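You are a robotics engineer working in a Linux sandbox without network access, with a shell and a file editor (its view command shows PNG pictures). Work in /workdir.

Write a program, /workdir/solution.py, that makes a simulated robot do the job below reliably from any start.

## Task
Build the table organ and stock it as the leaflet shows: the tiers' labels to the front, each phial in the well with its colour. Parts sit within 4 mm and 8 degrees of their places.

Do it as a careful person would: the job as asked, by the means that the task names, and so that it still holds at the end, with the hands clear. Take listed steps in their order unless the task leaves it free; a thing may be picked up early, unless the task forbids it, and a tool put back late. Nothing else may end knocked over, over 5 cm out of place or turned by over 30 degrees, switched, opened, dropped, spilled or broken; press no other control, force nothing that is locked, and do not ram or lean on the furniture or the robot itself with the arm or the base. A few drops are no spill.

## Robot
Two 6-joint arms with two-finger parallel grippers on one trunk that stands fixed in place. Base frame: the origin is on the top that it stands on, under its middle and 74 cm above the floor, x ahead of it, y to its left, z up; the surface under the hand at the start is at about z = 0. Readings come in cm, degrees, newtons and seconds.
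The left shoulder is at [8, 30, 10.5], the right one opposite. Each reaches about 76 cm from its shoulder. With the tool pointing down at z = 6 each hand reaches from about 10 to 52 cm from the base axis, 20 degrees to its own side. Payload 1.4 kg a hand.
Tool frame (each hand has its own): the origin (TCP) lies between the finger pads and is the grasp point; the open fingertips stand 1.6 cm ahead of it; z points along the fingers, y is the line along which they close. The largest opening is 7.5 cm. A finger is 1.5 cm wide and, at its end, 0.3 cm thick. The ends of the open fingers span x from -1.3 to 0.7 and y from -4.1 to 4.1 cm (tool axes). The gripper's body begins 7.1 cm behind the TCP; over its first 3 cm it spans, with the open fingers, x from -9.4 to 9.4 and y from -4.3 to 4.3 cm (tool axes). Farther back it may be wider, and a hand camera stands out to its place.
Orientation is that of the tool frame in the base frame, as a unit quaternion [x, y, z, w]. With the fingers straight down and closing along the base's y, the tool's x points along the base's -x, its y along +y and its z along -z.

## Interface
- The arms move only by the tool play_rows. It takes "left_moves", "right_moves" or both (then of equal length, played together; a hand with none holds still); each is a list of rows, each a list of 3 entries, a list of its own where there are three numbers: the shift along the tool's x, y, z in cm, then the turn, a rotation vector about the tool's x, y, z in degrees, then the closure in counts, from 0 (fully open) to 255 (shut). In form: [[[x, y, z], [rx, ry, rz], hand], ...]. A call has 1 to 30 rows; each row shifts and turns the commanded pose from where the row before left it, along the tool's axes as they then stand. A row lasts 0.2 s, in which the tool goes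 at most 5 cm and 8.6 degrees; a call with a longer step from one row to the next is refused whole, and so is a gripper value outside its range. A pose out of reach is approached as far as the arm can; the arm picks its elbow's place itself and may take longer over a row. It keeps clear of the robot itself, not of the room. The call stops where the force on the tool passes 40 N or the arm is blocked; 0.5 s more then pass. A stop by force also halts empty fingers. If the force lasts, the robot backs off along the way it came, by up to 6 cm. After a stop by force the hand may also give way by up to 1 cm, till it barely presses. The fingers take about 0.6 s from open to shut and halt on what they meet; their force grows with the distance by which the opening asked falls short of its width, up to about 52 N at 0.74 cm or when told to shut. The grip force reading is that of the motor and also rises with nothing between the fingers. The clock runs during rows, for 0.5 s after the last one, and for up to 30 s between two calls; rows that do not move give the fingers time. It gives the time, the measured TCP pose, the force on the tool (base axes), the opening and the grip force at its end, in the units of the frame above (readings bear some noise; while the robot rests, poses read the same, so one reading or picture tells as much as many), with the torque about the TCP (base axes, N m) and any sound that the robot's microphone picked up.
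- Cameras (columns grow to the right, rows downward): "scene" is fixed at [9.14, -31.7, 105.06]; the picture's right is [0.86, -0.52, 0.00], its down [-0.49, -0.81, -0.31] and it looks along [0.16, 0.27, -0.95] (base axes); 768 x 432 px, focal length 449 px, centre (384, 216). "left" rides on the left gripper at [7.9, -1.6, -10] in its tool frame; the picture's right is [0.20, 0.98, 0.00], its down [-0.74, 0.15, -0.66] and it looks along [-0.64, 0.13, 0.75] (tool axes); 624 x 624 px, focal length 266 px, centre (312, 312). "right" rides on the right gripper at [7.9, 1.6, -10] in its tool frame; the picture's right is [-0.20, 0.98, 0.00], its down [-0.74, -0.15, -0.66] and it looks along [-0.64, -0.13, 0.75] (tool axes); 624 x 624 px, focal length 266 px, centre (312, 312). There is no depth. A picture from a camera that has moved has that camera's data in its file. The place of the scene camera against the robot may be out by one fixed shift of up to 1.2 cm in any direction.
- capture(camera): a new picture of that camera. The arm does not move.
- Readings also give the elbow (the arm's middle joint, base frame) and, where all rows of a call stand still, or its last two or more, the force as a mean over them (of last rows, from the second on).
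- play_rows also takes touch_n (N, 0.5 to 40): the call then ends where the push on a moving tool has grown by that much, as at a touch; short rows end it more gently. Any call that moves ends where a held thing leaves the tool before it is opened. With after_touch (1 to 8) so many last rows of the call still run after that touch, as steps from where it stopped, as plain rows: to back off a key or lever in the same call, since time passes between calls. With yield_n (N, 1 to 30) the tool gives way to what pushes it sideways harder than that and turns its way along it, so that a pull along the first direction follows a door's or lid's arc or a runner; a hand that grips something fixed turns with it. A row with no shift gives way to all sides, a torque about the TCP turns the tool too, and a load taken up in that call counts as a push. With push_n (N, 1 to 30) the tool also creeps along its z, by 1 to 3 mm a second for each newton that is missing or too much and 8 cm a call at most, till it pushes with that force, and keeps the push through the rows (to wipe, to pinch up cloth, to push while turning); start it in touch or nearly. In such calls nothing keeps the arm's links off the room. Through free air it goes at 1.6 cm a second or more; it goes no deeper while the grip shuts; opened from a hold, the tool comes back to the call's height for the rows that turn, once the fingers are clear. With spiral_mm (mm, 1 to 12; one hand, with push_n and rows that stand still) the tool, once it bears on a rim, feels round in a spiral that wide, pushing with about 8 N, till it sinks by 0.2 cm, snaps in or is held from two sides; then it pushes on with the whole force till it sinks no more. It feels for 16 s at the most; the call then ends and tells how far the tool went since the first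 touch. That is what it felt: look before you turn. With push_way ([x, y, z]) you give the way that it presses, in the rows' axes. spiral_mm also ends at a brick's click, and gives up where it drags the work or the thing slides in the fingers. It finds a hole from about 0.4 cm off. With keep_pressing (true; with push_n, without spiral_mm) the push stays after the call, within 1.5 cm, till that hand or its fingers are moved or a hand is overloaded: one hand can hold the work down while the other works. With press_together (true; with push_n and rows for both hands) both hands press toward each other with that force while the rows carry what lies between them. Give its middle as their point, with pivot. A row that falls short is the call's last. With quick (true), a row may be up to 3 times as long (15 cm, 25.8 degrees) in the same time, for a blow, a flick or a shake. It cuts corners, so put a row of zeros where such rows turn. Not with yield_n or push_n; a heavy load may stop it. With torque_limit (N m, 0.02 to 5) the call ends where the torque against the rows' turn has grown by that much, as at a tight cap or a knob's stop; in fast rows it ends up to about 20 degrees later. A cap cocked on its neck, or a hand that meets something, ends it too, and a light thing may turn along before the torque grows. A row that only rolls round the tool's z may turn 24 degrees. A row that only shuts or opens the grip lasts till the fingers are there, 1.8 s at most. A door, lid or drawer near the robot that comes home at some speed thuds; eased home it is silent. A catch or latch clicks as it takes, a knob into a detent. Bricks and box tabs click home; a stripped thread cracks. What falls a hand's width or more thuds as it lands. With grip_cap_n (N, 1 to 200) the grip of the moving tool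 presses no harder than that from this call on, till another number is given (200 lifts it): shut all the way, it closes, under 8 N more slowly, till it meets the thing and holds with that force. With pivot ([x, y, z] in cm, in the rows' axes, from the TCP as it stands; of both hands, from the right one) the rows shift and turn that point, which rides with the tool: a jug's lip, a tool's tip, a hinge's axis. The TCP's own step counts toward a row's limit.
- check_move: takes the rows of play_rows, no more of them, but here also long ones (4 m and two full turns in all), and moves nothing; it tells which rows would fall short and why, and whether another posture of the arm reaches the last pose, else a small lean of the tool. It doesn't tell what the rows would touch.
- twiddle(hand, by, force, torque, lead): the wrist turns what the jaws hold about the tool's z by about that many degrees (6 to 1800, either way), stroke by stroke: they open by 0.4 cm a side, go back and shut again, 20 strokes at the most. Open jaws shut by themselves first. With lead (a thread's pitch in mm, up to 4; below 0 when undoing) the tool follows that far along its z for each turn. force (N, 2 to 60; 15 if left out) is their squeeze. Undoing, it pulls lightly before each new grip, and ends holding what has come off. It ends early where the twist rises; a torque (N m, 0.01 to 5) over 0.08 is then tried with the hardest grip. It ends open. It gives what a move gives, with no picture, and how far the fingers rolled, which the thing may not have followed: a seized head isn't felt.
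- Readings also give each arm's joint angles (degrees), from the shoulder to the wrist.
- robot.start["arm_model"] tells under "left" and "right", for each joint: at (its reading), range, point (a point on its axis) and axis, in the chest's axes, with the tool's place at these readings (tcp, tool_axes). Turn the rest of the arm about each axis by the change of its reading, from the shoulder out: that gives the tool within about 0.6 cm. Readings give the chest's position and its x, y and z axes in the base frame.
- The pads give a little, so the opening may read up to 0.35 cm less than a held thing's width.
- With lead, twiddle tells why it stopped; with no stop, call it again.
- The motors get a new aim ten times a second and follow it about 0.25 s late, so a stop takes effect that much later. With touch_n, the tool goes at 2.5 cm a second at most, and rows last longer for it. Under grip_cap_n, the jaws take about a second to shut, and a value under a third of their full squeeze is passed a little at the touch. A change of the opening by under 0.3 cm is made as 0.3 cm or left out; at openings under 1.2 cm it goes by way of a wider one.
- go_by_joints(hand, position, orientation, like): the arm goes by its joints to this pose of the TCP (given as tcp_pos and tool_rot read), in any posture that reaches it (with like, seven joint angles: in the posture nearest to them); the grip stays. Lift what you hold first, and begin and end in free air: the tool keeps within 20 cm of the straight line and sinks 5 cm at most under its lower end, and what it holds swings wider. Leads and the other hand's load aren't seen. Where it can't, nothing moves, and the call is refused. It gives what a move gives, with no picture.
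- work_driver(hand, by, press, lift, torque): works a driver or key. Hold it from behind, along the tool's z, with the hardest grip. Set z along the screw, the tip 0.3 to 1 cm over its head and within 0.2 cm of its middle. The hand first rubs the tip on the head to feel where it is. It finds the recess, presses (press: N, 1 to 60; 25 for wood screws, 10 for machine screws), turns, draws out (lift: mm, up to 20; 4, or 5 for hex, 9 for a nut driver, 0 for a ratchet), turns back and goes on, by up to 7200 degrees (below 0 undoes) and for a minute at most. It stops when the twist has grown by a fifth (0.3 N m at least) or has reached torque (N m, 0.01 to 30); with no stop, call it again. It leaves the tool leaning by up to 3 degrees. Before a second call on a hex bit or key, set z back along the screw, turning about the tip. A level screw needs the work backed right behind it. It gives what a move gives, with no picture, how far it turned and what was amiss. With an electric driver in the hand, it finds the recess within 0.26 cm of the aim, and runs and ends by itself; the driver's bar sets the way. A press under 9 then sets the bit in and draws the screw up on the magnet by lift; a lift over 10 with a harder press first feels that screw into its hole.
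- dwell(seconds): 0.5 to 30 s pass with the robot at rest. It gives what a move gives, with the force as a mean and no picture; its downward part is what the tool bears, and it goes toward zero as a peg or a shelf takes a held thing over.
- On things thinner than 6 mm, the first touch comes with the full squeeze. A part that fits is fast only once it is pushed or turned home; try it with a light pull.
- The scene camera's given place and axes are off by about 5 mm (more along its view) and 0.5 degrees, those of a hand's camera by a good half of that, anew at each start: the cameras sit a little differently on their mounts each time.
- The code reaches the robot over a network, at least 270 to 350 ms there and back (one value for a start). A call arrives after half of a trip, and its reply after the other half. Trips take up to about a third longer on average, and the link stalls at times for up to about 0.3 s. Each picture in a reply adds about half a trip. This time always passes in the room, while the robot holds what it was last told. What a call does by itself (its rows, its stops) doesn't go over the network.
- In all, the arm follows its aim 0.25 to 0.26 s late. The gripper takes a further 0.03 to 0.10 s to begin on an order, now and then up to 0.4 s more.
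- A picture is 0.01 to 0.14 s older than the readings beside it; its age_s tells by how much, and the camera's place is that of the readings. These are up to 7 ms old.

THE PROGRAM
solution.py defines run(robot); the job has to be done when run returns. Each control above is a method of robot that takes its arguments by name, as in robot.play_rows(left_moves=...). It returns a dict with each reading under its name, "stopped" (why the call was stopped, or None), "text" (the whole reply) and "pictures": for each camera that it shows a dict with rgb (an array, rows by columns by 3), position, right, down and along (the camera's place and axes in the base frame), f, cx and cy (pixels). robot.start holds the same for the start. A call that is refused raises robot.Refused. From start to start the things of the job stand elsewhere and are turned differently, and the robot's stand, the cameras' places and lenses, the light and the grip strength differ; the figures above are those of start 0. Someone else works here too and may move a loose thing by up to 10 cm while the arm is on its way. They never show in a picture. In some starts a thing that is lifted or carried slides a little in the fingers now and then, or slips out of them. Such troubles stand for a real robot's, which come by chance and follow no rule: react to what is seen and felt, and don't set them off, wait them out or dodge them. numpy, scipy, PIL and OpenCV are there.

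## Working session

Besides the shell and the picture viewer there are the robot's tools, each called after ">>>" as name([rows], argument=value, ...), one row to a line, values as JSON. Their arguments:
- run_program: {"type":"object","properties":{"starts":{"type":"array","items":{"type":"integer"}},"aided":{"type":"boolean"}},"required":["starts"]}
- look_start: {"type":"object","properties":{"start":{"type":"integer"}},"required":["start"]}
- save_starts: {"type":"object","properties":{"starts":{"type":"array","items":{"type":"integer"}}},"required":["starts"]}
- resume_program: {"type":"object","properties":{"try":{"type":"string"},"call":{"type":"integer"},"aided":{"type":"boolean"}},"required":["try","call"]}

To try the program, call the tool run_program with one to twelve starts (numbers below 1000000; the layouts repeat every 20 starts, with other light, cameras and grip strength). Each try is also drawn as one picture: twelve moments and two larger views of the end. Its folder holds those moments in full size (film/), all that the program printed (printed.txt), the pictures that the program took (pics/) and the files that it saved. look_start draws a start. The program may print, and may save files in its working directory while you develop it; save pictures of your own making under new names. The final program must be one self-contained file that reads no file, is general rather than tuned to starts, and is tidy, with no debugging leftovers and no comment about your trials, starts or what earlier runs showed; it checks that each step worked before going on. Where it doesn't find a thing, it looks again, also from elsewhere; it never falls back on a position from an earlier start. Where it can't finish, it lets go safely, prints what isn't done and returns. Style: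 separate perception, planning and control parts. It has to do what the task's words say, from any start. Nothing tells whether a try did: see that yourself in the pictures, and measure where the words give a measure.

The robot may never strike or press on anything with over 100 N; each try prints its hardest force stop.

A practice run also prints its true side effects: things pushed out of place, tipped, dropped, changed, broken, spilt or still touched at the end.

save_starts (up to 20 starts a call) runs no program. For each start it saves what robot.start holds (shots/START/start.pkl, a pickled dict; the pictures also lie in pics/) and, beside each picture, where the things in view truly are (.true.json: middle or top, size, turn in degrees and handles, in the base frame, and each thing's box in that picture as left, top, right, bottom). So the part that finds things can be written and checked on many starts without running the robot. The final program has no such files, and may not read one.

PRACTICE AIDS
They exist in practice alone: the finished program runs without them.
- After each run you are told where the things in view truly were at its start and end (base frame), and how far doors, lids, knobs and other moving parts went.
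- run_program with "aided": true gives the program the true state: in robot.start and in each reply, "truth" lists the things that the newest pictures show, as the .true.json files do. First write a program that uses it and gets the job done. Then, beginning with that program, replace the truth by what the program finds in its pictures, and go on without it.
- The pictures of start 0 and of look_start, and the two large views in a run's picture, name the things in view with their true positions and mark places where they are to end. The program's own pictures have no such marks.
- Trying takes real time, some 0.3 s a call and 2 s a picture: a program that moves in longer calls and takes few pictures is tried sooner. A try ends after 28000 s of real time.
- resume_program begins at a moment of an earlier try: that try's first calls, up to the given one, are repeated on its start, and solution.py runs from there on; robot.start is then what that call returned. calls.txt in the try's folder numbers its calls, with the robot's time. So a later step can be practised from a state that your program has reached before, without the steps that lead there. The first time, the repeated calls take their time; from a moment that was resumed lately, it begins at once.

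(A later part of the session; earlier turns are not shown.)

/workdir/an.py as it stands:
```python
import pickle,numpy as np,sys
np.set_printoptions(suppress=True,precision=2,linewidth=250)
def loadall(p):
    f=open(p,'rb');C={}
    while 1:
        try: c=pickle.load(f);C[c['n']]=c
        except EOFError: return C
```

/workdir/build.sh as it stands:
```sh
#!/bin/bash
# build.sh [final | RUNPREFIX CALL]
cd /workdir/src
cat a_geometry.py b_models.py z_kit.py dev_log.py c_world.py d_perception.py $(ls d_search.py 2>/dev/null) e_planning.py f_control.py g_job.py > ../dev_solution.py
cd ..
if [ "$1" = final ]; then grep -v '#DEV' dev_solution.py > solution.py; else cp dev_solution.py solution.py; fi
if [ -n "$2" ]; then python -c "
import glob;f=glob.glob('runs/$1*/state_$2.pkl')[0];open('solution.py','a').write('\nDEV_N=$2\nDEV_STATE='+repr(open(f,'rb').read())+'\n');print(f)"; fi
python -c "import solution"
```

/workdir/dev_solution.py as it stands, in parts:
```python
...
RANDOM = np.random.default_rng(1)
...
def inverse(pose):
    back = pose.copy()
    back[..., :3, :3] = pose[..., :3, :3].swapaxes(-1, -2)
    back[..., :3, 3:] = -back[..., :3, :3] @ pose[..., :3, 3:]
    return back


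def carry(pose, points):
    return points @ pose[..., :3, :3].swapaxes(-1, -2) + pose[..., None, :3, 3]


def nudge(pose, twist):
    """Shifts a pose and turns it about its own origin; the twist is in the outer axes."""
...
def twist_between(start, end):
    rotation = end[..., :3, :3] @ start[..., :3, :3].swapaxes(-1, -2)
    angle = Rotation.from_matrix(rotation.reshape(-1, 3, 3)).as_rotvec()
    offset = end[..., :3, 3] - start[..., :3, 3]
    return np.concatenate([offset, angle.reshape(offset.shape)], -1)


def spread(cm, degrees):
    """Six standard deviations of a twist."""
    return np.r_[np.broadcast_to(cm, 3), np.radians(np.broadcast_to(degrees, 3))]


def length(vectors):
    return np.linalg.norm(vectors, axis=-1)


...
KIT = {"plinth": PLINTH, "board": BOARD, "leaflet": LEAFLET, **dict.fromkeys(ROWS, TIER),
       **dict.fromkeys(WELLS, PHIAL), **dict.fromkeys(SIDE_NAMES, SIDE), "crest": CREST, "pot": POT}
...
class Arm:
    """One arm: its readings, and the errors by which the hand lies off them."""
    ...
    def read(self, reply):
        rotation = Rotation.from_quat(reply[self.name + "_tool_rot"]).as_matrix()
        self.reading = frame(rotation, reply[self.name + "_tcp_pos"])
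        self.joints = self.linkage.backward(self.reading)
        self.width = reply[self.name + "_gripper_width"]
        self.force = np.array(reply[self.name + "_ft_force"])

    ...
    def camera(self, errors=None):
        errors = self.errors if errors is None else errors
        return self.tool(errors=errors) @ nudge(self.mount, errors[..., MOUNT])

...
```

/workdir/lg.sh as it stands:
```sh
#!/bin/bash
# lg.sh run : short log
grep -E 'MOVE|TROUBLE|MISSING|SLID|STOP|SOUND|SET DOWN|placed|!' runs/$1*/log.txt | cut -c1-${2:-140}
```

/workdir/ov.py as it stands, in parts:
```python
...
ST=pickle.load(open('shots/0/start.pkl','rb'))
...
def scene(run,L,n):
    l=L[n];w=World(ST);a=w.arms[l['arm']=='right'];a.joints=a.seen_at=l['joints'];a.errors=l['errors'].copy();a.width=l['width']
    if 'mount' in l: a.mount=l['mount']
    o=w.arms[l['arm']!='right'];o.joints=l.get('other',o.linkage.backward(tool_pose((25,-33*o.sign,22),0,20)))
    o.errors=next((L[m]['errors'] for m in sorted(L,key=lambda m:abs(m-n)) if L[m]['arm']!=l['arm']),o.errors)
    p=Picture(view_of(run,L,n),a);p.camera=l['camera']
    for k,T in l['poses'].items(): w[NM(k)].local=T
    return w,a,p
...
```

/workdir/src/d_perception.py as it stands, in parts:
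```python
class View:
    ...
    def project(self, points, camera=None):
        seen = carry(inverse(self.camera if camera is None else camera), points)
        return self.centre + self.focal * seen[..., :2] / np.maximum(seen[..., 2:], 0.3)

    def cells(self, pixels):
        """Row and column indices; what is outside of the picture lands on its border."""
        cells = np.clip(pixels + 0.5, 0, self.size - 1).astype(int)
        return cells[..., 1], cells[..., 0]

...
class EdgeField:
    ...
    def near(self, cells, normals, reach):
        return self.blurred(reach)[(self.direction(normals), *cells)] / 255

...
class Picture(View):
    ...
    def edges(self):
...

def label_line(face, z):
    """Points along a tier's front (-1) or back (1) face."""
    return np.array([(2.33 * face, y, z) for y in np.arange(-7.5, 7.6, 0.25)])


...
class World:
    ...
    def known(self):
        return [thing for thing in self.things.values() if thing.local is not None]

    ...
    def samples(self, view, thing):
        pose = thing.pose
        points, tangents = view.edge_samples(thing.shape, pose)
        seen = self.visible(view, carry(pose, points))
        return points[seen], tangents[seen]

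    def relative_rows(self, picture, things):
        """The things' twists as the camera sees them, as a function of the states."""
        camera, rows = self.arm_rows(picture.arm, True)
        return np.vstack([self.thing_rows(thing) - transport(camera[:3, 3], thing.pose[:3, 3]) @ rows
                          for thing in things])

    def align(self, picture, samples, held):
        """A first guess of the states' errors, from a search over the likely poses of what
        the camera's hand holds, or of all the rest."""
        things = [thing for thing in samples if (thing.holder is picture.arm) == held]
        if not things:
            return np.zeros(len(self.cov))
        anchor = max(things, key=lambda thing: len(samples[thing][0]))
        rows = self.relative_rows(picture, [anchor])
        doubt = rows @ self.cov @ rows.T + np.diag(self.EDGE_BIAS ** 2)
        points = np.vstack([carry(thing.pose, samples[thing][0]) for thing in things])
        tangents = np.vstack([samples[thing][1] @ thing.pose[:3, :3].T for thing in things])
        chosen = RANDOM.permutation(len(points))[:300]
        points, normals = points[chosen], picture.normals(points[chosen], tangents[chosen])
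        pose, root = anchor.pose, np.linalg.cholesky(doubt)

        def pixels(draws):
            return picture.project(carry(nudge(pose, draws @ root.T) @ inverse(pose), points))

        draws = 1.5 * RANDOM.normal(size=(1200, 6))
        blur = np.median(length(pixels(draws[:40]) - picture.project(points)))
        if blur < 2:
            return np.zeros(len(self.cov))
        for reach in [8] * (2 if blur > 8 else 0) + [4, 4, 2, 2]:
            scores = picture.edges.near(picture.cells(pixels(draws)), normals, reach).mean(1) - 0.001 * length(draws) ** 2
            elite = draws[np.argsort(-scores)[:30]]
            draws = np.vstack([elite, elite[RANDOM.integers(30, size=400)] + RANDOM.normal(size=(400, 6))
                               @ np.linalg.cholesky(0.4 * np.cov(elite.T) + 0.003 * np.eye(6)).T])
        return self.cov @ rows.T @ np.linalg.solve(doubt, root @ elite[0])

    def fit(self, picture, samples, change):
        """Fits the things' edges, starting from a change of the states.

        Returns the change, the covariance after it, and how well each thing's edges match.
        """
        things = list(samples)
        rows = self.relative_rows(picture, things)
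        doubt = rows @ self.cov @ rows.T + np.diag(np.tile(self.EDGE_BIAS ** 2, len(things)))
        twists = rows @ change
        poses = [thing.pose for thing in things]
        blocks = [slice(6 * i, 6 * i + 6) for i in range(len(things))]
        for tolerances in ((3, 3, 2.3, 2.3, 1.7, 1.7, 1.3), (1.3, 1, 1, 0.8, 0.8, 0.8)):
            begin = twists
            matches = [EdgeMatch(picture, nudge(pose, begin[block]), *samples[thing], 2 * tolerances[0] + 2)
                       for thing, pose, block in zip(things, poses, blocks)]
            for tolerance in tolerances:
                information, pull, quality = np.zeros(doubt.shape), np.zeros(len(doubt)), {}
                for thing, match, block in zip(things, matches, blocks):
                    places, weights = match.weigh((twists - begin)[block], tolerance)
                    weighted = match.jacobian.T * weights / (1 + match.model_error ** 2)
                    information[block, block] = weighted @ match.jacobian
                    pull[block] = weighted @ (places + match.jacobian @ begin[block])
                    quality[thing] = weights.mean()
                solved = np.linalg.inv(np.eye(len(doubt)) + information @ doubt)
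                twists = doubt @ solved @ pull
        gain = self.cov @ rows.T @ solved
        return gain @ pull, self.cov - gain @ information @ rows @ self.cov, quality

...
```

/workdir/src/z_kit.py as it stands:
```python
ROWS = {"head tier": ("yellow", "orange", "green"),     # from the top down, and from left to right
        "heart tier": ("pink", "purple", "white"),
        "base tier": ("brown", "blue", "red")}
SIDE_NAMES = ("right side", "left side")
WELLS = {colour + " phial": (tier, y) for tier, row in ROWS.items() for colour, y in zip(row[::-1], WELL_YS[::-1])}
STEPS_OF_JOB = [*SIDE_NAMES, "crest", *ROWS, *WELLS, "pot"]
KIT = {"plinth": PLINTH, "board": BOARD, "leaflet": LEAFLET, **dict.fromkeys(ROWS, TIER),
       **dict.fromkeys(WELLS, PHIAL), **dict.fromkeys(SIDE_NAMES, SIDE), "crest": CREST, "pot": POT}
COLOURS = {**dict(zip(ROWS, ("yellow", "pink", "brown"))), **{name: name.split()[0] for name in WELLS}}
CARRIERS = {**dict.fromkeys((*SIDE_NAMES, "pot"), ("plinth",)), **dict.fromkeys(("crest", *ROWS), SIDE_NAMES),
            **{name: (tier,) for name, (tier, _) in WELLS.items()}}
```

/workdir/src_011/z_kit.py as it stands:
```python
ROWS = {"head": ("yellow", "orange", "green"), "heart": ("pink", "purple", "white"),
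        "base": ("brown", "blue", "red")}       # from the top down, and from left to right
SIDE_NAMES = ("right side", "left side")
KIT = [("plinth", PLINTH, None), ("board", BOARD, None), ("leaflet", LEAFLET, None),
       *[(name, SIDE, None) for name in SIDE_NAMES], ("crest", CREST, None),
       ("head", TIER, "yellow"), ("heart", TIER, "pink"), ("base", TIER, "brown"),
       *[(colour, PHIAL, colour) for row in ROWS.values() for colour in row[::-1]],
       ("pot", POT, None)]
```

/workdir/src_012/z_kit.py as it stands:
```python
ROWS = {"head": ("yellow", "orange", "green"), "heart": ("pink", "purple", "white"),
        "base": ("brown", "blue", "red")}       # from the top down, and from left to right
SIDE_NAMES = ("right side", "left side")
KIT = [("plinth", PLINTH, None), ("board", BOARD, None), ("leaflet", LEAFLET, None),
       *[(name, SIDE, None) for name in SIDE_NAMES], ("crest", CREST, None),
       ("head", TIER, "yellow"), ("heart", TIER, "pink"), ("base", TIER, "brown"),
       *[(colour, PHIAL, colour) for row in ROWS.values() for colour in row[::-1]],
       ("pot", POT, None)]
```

View /workdir/v/a.png

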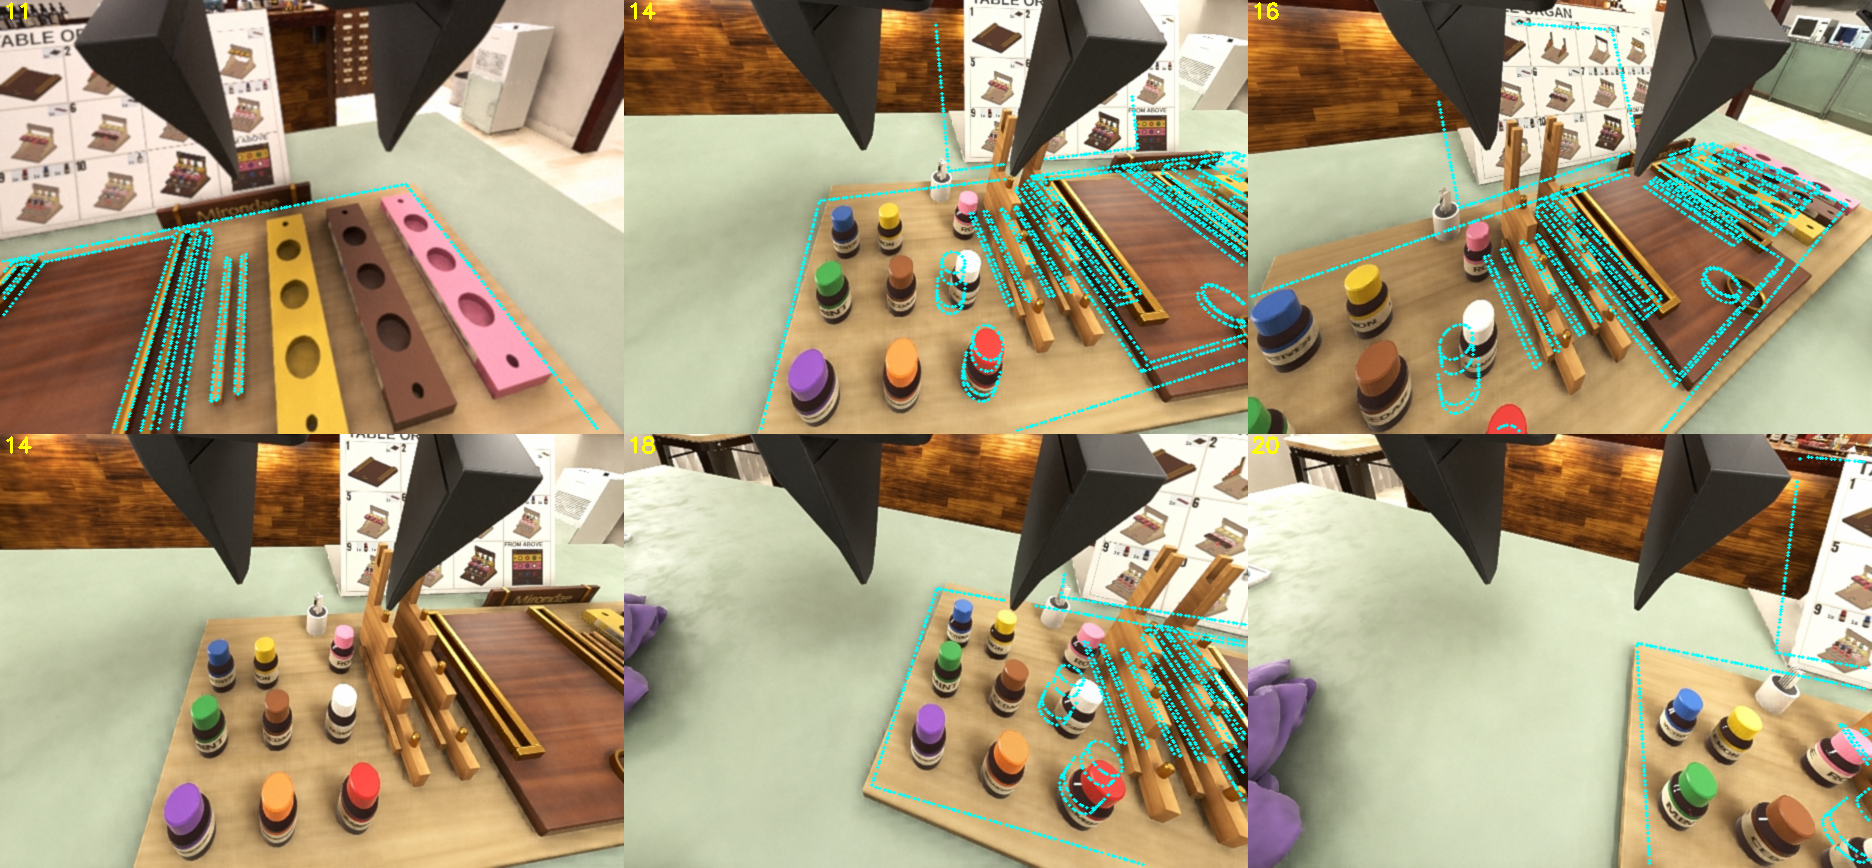

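```bash
cd /workdir; python ov.py 014_start40 1 4 30:120,130,580,624 34:120,130,580,624 36:120,130,580,624 38:120,130,580,624 r30:120,130,580,624 r34:120,130,580,624 r38:120,130,580,624 55:120,130,580,624
```

```text
(no output)
```

View /workdir/v/a.png

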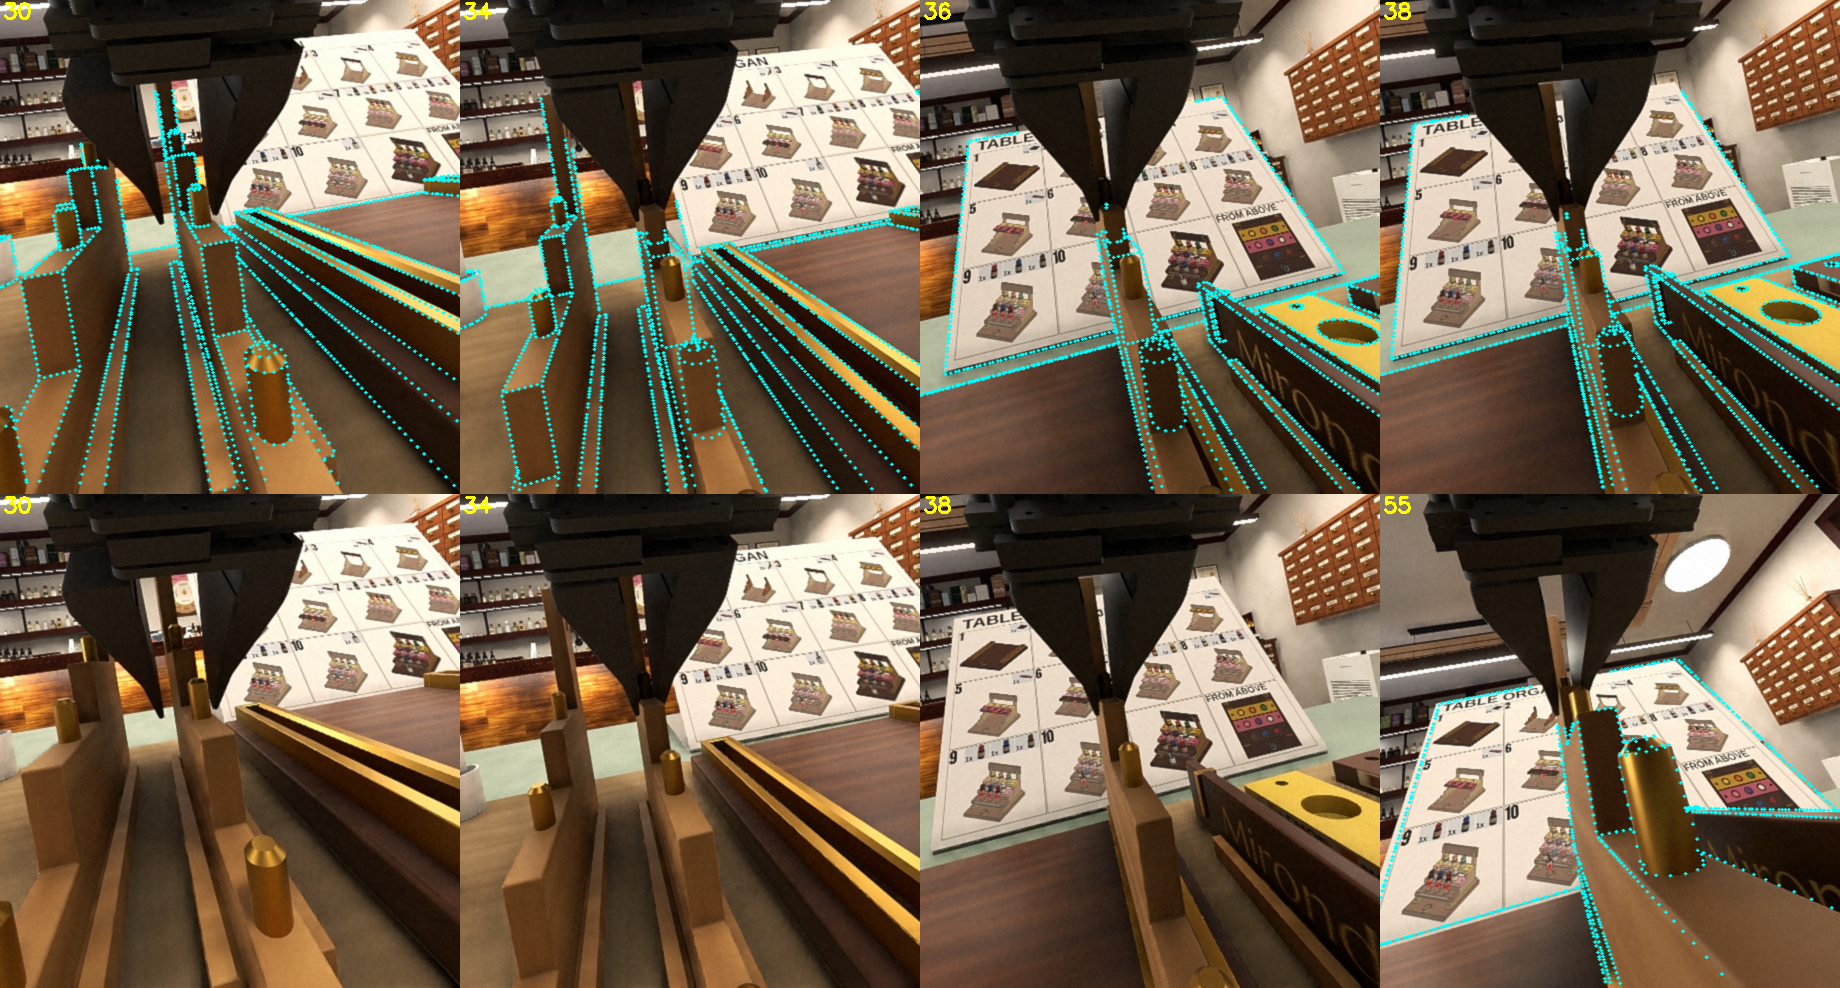

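```bash
cd /workdir; ./lg.sh 014_start28 125 | grep -v 'placed\|final'; echo; ./lg.sh 014_start31 125| grep -v 'placed\|final'
```

```text
119   SLID crest 0.38 0.45 0.57 [ 0.13  0.01  0.17 -1.18  0.65 -0.09]
157 MOVE heart tier right 4.55 [ 26.32 -57.5    0.01] tilt 10 t=303
173   SLID heart tier 0.44 0.72 0.74 [ 0.06  0.01 -0.03 -0.2   2.31  0.01]
184   SLID heart tier 0.53 0.71 0.75 [-0.08  0.   -0.06 -0.12 -2.54  0.01]
229   look r [-0.03  0.    0.03] [0.06 0.07 0.03] 1 base:6/410!
229 TROUBLE the base tier isn't where it was
229 MISSING ['base tier']
298   SLID orange phial 0.35 0.69 0.72 [-0.05  0.02  0.14 -0.65  1.85  0.52]
437   look r [ 0.05 -0.03 -0.02] [-0.1  -0.09  0.04] 7 pot:45/30!
437 TROUBLE the pot isn't where it was
437 MISSING ['pot']
437 MISSING ['pot']
525 MOVE pot left 2.7 [23.42 14.44  2.55] tilt 110 t=896
552 MOVE pot left 2.7 [23.21  5.88  1.19] tilt 55 t=942

 14   look l [-0.81  0.57  0.01] [1.74 3.56 2.05] 6 leaf:49/110 hear:53/22 blue:25/72!
 21 MISSING ['pot']
 21 MOVE crest right 0.72 [ 29.7  -57.89   0.04] tilt 30 t=69
 39   SLID crest 0.58 0.53 0.55 [ 0.27 -0.02  0.02  0.25  1.93  0.77]
 53   look r [-0.07  0.03 -0.04] [ 0.45 -0.6  -0.05] 10 leaf:52/156 pot:32/34!
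 53 TROUBLE the pot isn't where it was
 53 MISSING ['pot']
 55   look r [-0.03  0.   -0.  ] [-0.03  0.07  0.05] 10 leaf:55/159 pot:44/41!
 55 TROUBLE the pot isn't where it was
 55 MISSING ['pot']
 55 MISSING ['pot']
 58   look l [-0.04  0.16  0.  ] [ 0.04  0.1  -0.04] 13 pot:17/47!
147   SLID crest 0.32 0.57 0.6 [ 0.02  0.12  0.09 -1.05  0.17 -0.38]
168   SLID crest 0.59 0.46 0.58 [-0.11 -0.    0.18  0.16 -2.7  -0.18]
169   look r [-0.02  0.04  0.04] [ 0.2  -0.05  0.07] 4 plin:28/237 boar:43/106 gree:48/23 oran:36/28 yell:50/20 whit:38/47! p
173   SLID crest 1.05 0.36 0.56 [-0.2   0.    0.26 -0.04 -5.02 -0.21]
311   SLID green phial 0.35 0.77 0.78 [ 0.08  0.01  0.03 -0.05  3.33 -0.01]
340   SLID orange phial 0.38 0.69 0.7 [ 0.31  0.03 -0.18 -0.08  3.45 -0.02]
561 MOVE pot left 2.7 [27.07 27.47  2.52] tilt 100 t=980
590 MOVE pot left 2.7 [ 22.77 -25.13   1.21] tilt 55 t=1029
```

```bash
cd /workdir; cat > peek.py <<'E'
def run(robot):
    for c in ('scene','right'):
        r=robot.capture(camera=c)
        for t in r.get('truth',[]):
            if 'side' in t['name'] or 'head' in t['name']: print(c,t)
    print({k:v for k,v in robot.start.items() if 'right' in k and k!='pictures'})
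E
cp peek.py solution.py; sed -n 28,40p runs/014_start40/calls.txt | cut -c1-200
```

```text
28 98.0 s play_rows
29 100.4 s play_rows
30 100.7 s capture
31 102.5 s play_rows
32 104.1 s play_rows
33 105.5 s play_rows
34 105.8 s capture
35 109.9 s play_rows
36 110.3 s capture
37 112.6 s play_rows
38 112.9 s capture
39 114.5 s play_rows
40 115.7 s play_rows
```

>>> resume_program(try="014_start40", call=34, aided=true)

```text
start 40: the program ran to its end; ended at 107 s after 2 calls; force stops 0; side effects: pupil side is still touched; picture: runs/015_start40/film.png
truly, at the start (base frame, cm): stepped organ side middle [34.5, 5.5, 8.7], turned -90.0 degrees; stepped organ side middle [34.5, 10.0, 8.7], turned -90.0 degrees; organ crest board middle [34.5, -23.5, 3.4], turned 0.0 degrees; base note tier middle [34.5, -37.3, 2.1], turned -180.0 degrees; brown capped phial middle [31.2, 22.0, 4.2], turned -90.0 degrees; blue capped phial middle [37.4, 28.0, 4.2], turned -90.0 degrees; red capped phial middle [24.8, 17.9, 4.2], turned -90.0 degrees; heart note tier middle [34.5, -45.1, 2.1], turned -180.0 degrees; pink capped phial middle [35.7, 16.6, 4.2], turned -45.0 degrees; purple capped phial middle [24.5, 29.3, 4.2], turned 31.0 degrees; white capped phial middle [31.2, 16.0, 4.2], turned -90.0 degrees; head note tier middle [34.5, -29.5, 2.1], turned -180.0 degrees; yellow capped phial middle [37.4, 22.0, 4.2], turned -90.0 degrees; orange capped phial middle [25.0, 22.0, 4.2], turned -90.0 degrees; green capped phial middle [31.2, 28.0, 4.2], turned -90.0 degrees; china blotter pot middle [46.3, 20.1, 4.3], turned 162.0 degrees
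truly, at the end (base frame, cm): stepped organ side middle [34.2, 5.5, 9.1], turned -90.0 degrees; stepped organ side middle [34.5, 10.0, 8.7], turned -90.0 degrees; organ crest board middle [34.5, -23.5, 3.4], turned 0.0 degrees; base note tier middle [34.5, -37.3, 2.1], turned 180.0 degrees; brown capped phial middle [31.2, 22.0, 4.2], turned -90.0 degrees; blue capped phial middle [37.4, 28.0, 4.2], turned -90.0 degrees; red capped phial middle [24.8, 17.9, 4.2], turned -90.0 degrees; heart note tier middle [34.5, -45.1, 2.1], turned 180.0 degrees; pink capped phial middle [35.7, 16.6, 4.2], turned -45.0 degrees; purple capped phial middle [24.5, 29.3, 4.2], turned 31.0 degrees; white capped phial middle [31.2, 16.0, 4.2], turned -90.0 degrees; head note tier middle [34.5, -29.5, 2.1], turned 180.0 degrees; yellow capped phial middle [37.4, 22.0, 4.2], turned -90.0 degrees; orange capped phial middle [25.0, 22.0, 4.2], turned -90.0 degrees; green capped phial middle [31.2, 28.0, 4.2], turned -90.0 degrees; china blotter pot middle [46.3, 20.1, 4.3], turned 162.0 degrees
scene {'name': 'stepped organ side', 'centre': [34.2, 5.5, 9.1], 'size': [1.0, 17.0, 15.0], 'yaw': -90.0, 'tilt': 0, 'foot_top_z': [1.6, 16.6]}
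scene {'name': 'stepped organ side', 'centre': [34.5, 10.0, 8.7], 'size': [1.0, 17.0, 15.0], 'yaw': -90.0, 'tilt': 0, 'foot_top_z': [1.2, 16.2]}
scene {'name': 'head note tier', 'centre': [34.5, -29.5, 2.1], 'size': [20.0, 4.6, 1.7], 'yaw': 180.0, 'tilt': 0, 'foot_top_z': [1.2, 2.9]}
right {'name': 'stepped organ side', 'centre': [34.2, 5.5, 9.1], 'size': [1.0, 17.0, 15.0], 'yaw': -90.0, 'tilt': 0, 'foot_top_z': [1.6, 16.6]}
right {'name': 'stepped organ side', 'centre': [34.5, 10.0, 8.7], 'size': [1.0, 17.0, 15.0], 'yaw': -90.0, 'tilt': 0, 'foot_top_z': [1.2, 16.2]}
right {'name': 'head note tier', 'centre': [34.5, -29.5, 2.1], 'size': [20.0, 4.6, 1.7], 'yaw': 180.0, 'tilt': 0, 'foot_top_z': [1.2, 2.9]}
{'right_tcp_pos': [37.63, 5.66, 10.39], 'right_tool_rot': [-0.004, 0.918, -0.002, 0.396], 'right_ft_force': [0.3, -0.2, -1.8], 'right_torque': [0.04, -0.03, 0.02], 'right_gripper_width': 0.9, 'right_grip_force': 51.4, 'right_joint angles': [57.7, 25.9, 0.0, 84.2, 40.4, 128.0, 46.9], 'right_elbow': [13.21, -18.49, 34.19]}
```

```bash
cd /workdir; ./build.sh; awk '$1>=287' runs/014_start40/log.txt | head -40| cut -c1-170; python ov.py 014_start40 1 4 292:60,190,560,624 303:60,190,560,624 310:60,190,560,624 324:60,190,560,624 2>&1 | tail -1
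```

```text
287   look r [-0.09  0.01  0.11] [ 0.1  -0.01  0.08] 15 
287   placed [-0.07 -0.02 -0.09] [0.24 1.08 0.09]
287 MOVE head tier right 0.8 final tilt 15 t=494
290   look r [-0.03  0.07 -0.01] [-0.14  0.1  -0.03] 8 
292   look r [ 0.03  0.01 -0.02] [-0.04 -0.12 -0.06] 6 head:22/373!
292 TROUBLE the head tier isn't where it was
292 MISSING ['head tier']
292   search head tier FOUND 0 1.13 0.85 [ 25.08 -30.32   2.05] 90 1.0
294   look r [ 0.12 -0.01 -0.  ] [ 0.05 -0.12 -0.22] 8 head:50/330
294 MOVE head tier right 2.1 final tilt 25 t=514
296   look r [-0.06  0.07  0.03] [0.16 0.07 0.43] 5 head:54/344
298   look r [ 0.03 -0.01 -0.03] [-0.01 -0.   -0.09] 6 head:53/351
300   look r [-0.  0. -0.] [-0.02  0.04 -0.03] 6 head:52/374
304   look r [-0.01  0.01 -0.01] [0.01 0.03 0.1 ] 5 head:51/373
304   before grip [-0.01  0.02 -0.16]
305   width 2.05 2.1
308   look r [-0.03 -0.01 -0.01] [-0.03  0.11 -0.01] 5 head:54/385 base:42/143
308   in hand [-0.03  0.01  0.19] [-0.89 -1.27 -0.58] 2.05
310   look r [ 0.1  -0.04 -0.03] [-0.06 -0.05 -0.41] 10 head:55/378
312   look r [-0.06  0.03  0.03] [0.11 0.03 0.25] 8 head:57/382
313   hover (0, 0) [0.03 0.04 1.7  0.01 0.04 1.77] [0.22 0.11 0.04] [2.4 2.2 0.9]
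314     push False [-0.01 -0.27 -0.26] [0.1 0.7 4. ]
315     push False [-0.02 -0.29 -0.1 ] [-1.4 -1.5  5. ]
316   entry [0.1  0.23 0.88 0.1  0.23 1.06] [0.58 0.   0.  ] [-0.6 -1.9  2.4]
317   look r [0.01 0.01 0.06] [ 0.12 -0.11  0.  ] 8 head:58/382 cres:55/68
317   entered [-0.02  0.28  0.7   0.3   0.26  1.28] [ 1.88 -0.57 -1.07] [-0.6 -1.9  2.4]
318     push False [-0.28 -0.36 -0.4 ] [-2.3 -1.3  9.9]
319     push False [-0.34 -0.26 -0.21] [-1.5 -1.4 13. ]
320     push False [-0.28 -0.25 -0.13] [-2.7 -1.7 12.4]
321   look r [0.05 0.1  0.06] [ 0.37 -0.3  -0.06] 6 boar:42/361 head:40/382 righ:51/208 left:49/233
321   down [0.36 0.42 0.03 0.43 0.41 0.31] [ 0.89 -1.12 -0.26] [-2.7 -1.7 12.4]
324   look r [-0.13 -0.15  0.05] [-0.43  0.42  0.02] 6 leaf:55/43 head:34/321! left:26/191 cres:32/56
324   placed [0.39 0.4  0.18] [ 0.89 -1.11 -0.23]
324 MISSING ['head tier']
324   search head tier none 0 0.74 0.53 [44.98 -3.66  3.64] -38 1.0
324 MISSING ['head tier']
326   look r [ 0.1   0.01 -0.15] [-0.19 -0.08 -0.09] 10 head:40/189!
326   search head tier none 0 0.66 0.5 [44.92 -3.81  3.64] 142 1.0
326 MISSING ['head tier']
328   look r [0.   0.01 0.01] [-0.03  0.06  0.26] 10 head:47/176!
KeyError: 303
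```

```bash
cd /workdir; python ov.py 014_start40 1 3 290 292 294 296 312 326
```

```text
(no output)
```

View /workdir/v/a.png

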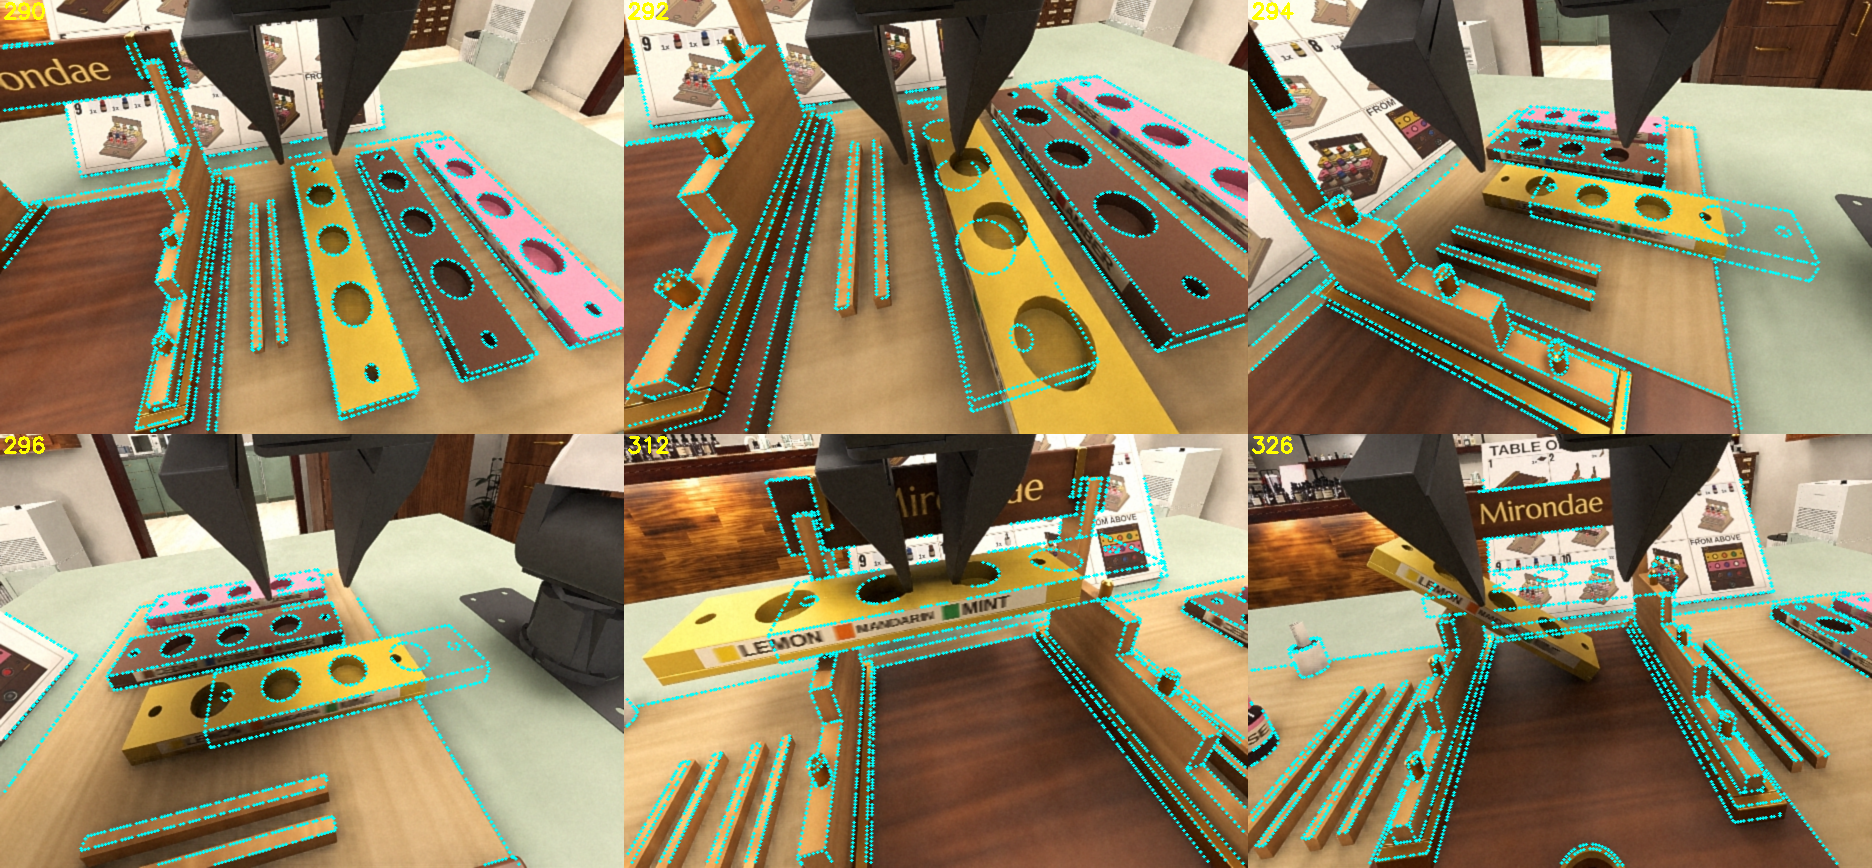

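```bash
cd /workdir; python - <<'E'
p='src/d_perception.py';s=open(p).read()
a=s.index("    def align(self, picture, samples, held):");b=s.index("    def fit(self, picture, samples, change):")
s=s[:a]+'''    def align(self, picture, samples):
        """First guesses of the states' errors, from a search over the camera's likely poses."""
        things = [thing for thing in samples if thing.holder is not picture.arm]
        if not things:
            return [np.zeros(len(self.cov))]
        anchor = max(things, key=lambda thing: len(samples[thing][0]))
        rows = self.relative_rows(picture, [anchor])
        doubt = rows @ self.cov @ rows.T + np.diag(self.EDGE_BIAS ** 2)
        points = np.vstack([carry(thing.pose, samples[thing][0]) for thing in things])
        tangents = np.vstack([samples[thing][1] @ thing.pose[:3, :3].T for thing in things])
        _, patch, crowd = np.unique(picture.project(points) // 40, axis=0, return_inverse=True, return_counts=True)
        chosen = np.argsort(RANDOM.random(len(points)) * crowd[patch.ravel()])[:250]
        points, normals = points[chosen], picture.normals(points[chosen], tangents[chosen])
        pose, root = anchor.pose, np.linalg.cholesky(doubt)

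        def pixels(draws):
            return picture.project(carry(nudge(pose, draws @ root.T) @ inverse(pose), points))

        def rate(draws, reach):
            return picture.edges.near(picture.cells(pixels(draws)), normals, reach).mean(1) - 0.001 * length(draws) ** 2

        slopes = (pixels(0.01 * np.eye(6)) - picture.project(points)).reshape(6, -1) / 0.01
        metric = slopes @ slopes.T / len(points)
        blur = np.sqrt(np.trace(metric))
        if blur < 1.5:
            return [np.zeros(len(self.cov))]
        draws = 1.6 * RANDOM.normal(size=(int(np.clip(2 * blur ** 3, 300, 12000)), 6))
        for reach, kept in [(8, 150), (8, 80)] * bool(blur > 6) + [(4, 40), (4, 16), (2, 8), (2, 3)]:
            whiten = np.linalg.cholesky(metric / reach ** 2 + np.eye(6))
            draws = draws[best_apart(draws @ whiten, rate(draws, reach), kept, 1.5)]
            steps = 0.4 * RANDOM.normal(size=(1200 // kept * len(draws), 6)) @ np.linalg.inv(whiten)
            draws = np.vstack([draws, np.repeat(draws, 1200 // kept, 0) + steps])
        draws = draws[best_apart(draws @ whiten, rate(draws, 2), 3 if blur > 6 else 1, 2)]
        return list(draws @ root.T @ np.linalg.solve(doubt, rows @ self.cov))

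'''+s[b:]
s=s.replace('''def label_line(face, z):''','''def best_apart(places, scores, count, apart):
    """The indices of the best scores, leaving out those whose places are close to a better one's."""
    left, chosen = np.argsort(-scores), []
    while len(left) and len(chosen) < count:
        chosen.append(left[0])
        left = left[abs(places[left] - places[left[0]]).max(1) > apart]
    return chosen


def label_line(face, z):''')
open(p,'w').write(s)
E
grep -n "align(" src/*.py
cat > ta.py <<'E'
# alignment test
from ov import *
import time
old=open('/tmp/old_align.py').read() if 0 else None
cases=[]
for r in sorted(glob.glob('runs/01[34]_*')):
    L=loadall(r+'/looks.pkl')
    for n in (14,16,18,7):
        if n in L: cases.append((r,L,n))
rng=np.random.default_rng(0)
for r,L,n in cases:
    w,a,p=scene(r,L,n);e0=a.errors.copy();ref=p.camera.copy();res=[];t0=time.time()
    if 'start22' in r and a.name=='left': e0=Arm('left',ST,0).errors
    for k in range(4):
        a.errors=e0+rng.normal(size=30)*Arm.PRIOR*(1.3 if k else 0);p.camera=a.camera()
        w.cov=np.diag(np.r_[Arm.PRIOR*1.2,Arm.PRIOR*1.2,np.tile(spread(.05,.2),len(KIT))]**2)
        S={t:w.samples(p,t) for t in w.known()};S={t:s for t,s in S.items() if len(s[0])>=12};out=[]
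        for g in w.align(p,S):
            ch,cov,q=w.fit(p,S,g);Q=sum(q[t]*len(S[t][0]) for t in S)/sum(len(S[t][0]) for t in S)
            cam=a.camera(a.errors+ch[a.slots]);e=twist_between(ref,cam);out.append((Q,length(e[:3]),np.degrees(length(e[3:]))))
        i=np.argmax([o[0] for o in out]);res.append(f"{i}:{out[i][0]:.2f}/{out[i][1]:.1f}/{out[i][2]:.1f}")
    print(r[5:],n,a.name[0],*res,f'{(time.time()-t0)/4:.1f}s',flush=True)
E
./build.sh; OMP_NUM_THREADS=1 python ta.py
```

```text
src/d_perception.py:306:    def align(self, picture, samples):
src/d_perception.py:376:        change, _, loose = self.fit(picture, samples, self.align(picture, samples, True))
src/d_perception.py:396:        guess = self.align(picture, samples, False) + self.align(picture, samples, True)
013_start22 7 r 0:0.63/0.0/0.0 2:0.53/0.3/0.1 0:0.63/0.1/0.1 1:0.62/0.2/0.1 0.4s
013_start28 14 l 2:0.73/0.1/0.1 1:0.72/0.1/0.1 0:0.69/0.2/0.1 1:0.66/0.2/0.1 0.5s
013_start28 16 l 2:0.73/0.0/0.1 2:0.73/0.0/0.1 2:0.73/0.1/0.1 1:0.73/0.0/0.1 0.5s
013_start28 7 r 1:0.61/0.1/0.0 0:0.62/0.1/0.0 2:0.61/0.1/0.1 2:0.59/0.1/0.1 0.4s
013_start31 7 r 0:0.57/0.2/0.3 0:0.57/0.2/0.3 0:0.56/0.2/0.4 2:0.57/0.3/0.5 0.4s
013_start40 14 l 0:0.73/0.1/0.1 0:0.72/0.1/0.1 0:0.72/0.1/0.0 1:0.73/0.0/0.0 0.5s
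013_start40 16 l 1:0.73/0.0/0.0 1:0.72/0.1/0.1 2:0.72/0.1/0.0 1:0.73/0.1/0.1 0.5s
013_start40 18 l 2:0.72/0.0/0.0 0:0.72/0.0/0.0 2:0.71/0.1/0.0 0:0.72/0.1/0.1 0.5s
013_start40 7 r 1:0.68/0.1/0.2 0:0.67/0.1/0.1 2:0.69/0.0/0.1 2:0.68/0.1/0.1 0.4s
014_start22 14 l 2:0.61/1.6/6.7 1:0.56/2.0/6.3 2:0.60/1.5/6.7 2:0.59/1.6/6.7 0.4s
014_start22 16 l 0:0.69/1.5/7.1 0:0.67/1.8/7.1 1:0.67/1.0/7.2 1:0.66/1.8/7.0 0.5s
014_start22 18 l 0:0.43/1.8/5.7 1:0.48/1.7/6.4 2:0.46/2.0/6.2 0:0.50/2.2/6.1 0.5s
014_start22 7 r 0:0.63/0.0/0.0 1:0.63/0.0/0.0 2:0.63/0.0/0.1 1:0.63/0.1/0.1 0.4s
014_start28 14 l 1:0.72/0.1/0.1 1:0.72/0.1/0.2 0:0.72/0.1/0.2 2:0.72/0.1/0.2 0.5s
014_start28 16 l 1:0.72/0.0/0.0 0:0.72/0.0/0.0 2:0.71/0.1/0.2 1:0.72/0.0/0.0 0.5s
014_start28 18 l 2:0.72/0.0/0.0 1:0.66/0.1/0.1 0:0.72/0.0/0.0 0:0.71/0.1/0.1 0.5s
014_start28 7 r 0:0.62/0.0/0.1 2:0.62/0.1/0.2 1:0.62/0.1/0.2 2:0.61/0.0/0.1 0.4s
014_start31 14 l 0:0.72/0.4/0.3 1:0.67/0.3/0.2 1:0.71/0.3/0.3 2:0.68/0.4/0.3 0.5s
014_start31 16 l 1:0.72/0.0/0.1 0:0.70/0.1/0.2 1:0.72/0.1/0.3 1:0.72/0.1/0.3 0.5s
014_start31 18 l 0:0.71/0.2/0.4 0:0.71/0.2/0.2 2:0.71/0.0/0.1 2:0.71/0.1/0.2 0.4s
014_start31 7 r 0:0.58/0.1/0.2 0:0.58/0.1/0.2 2:0.58/0.1/0.2 0:0.56/0.1/0.4 0.4s
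014_start40 14 l 0:0.72/0.0/0.0 1:0.72/0.1/0.0 1:0.72/0.1/0.1 0:0.67/0.0/0.1 0.5s
014_start40 16 l 0:0.73/0.0/0.0 0:0.73/0.0/0.0 2:0.73/0.1/0.1 0:0.72/0.1/0.1 0.5s
014_start40 18 l 1:0.71/0.0/0.1 1:0.70/0.1/0.1 0:0.67/0.2/0.1 0:0.70/0.1/0.2 0.5s
014_start40 7 r 2:0.67/0.1/0.1 1:0.68/0.1/0.1 2:0.65/0.2/0.3 0:0.69/0.1/0.1 0.5s
```

```bash
cd /workdir; cat > cl.py <<'E'
# cl.py run from to : calls
from an import *
import glob
C=loadall(glob.glob(f'runs/{sys.argv[1]}*')[0]+'/calls.pkl')
for n,c in C.items():
    if int(sys.argv[2])<=n<=int(sys.argv[3]):
        r=c['reply'];a=c['arm'];print(n,a[0],round(r['t'],1),len(c['rows']),np.sum([x[0] for x in c['rows']],0),c['options'],r[a+'_tcp_pos'],r[a+'_ft_force'],r[a+'_gripper_width'],r[a+'_grip_force'],(r['stopped'] or '')[:90])
E
python cl.py 014_start40 28 37;  grep -n "left the tool" -B3 runs/012_start28/log.txt | cut -c1-200 | head; grep -c . runs/012_start28/log.txt
```

```text
28 r 98.0 1 [ 0.03 -0.01  0.24] {} [35.54, 5.7, 9.37] [-0.1, -0.3, 0.3] 2.6 0.0 
29 r 100.4 8 [0.07 0.01 2.81] {'touch_n': 8} [37.56, 5.64, 7.4] [-0.5, 0.7, 1.5] 2.6 0.1 
31 r 102.5 2 [0 0 0] {'grip_cap_n': 200} [37.56, 5.66, 7.27] [0.5, 1.9, -0.1] 0.93 51.6 
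32 r 104.1 4 [-1.09 -0.02 -1.03] {} [37.53, 5.62, 8.5] [-0.2, 0.3, -1.8] 0.93 52.3 
33 r 105.5 3 [-1.31  0.   -1.19] {} [37.61, 5.67, 10.36] [-0.3, 1.0, -1.8] 0.9 51.9 
35 r 109.9 14 [ -4.64 -23.21  -4.02] {} [38.01, -17.11, 13.81] [1.2, 2.3, 3.9] 0.9 52.3 
37 r 112.6 5 [ 1.91 -0.95  0.89] {} [38.47, -17.79, 12.62] [1.5, 3.2, 5.9] 0.9 52.4 
16- 33   width 0.94 1.0
17- 36   look r [-0.02 -0.05 -0.01] [-0.1   0.09 -0.05] righ:71/206 pot:42/39
18- 36   in hand [-0.05 -0.01 -0.05] [ 0.23 -0.17 -0.07] 0.94
19: 37   STOP stopped in row 11 (right hand): the held thing left the tool; the commanded pose is now the measured one
19
```

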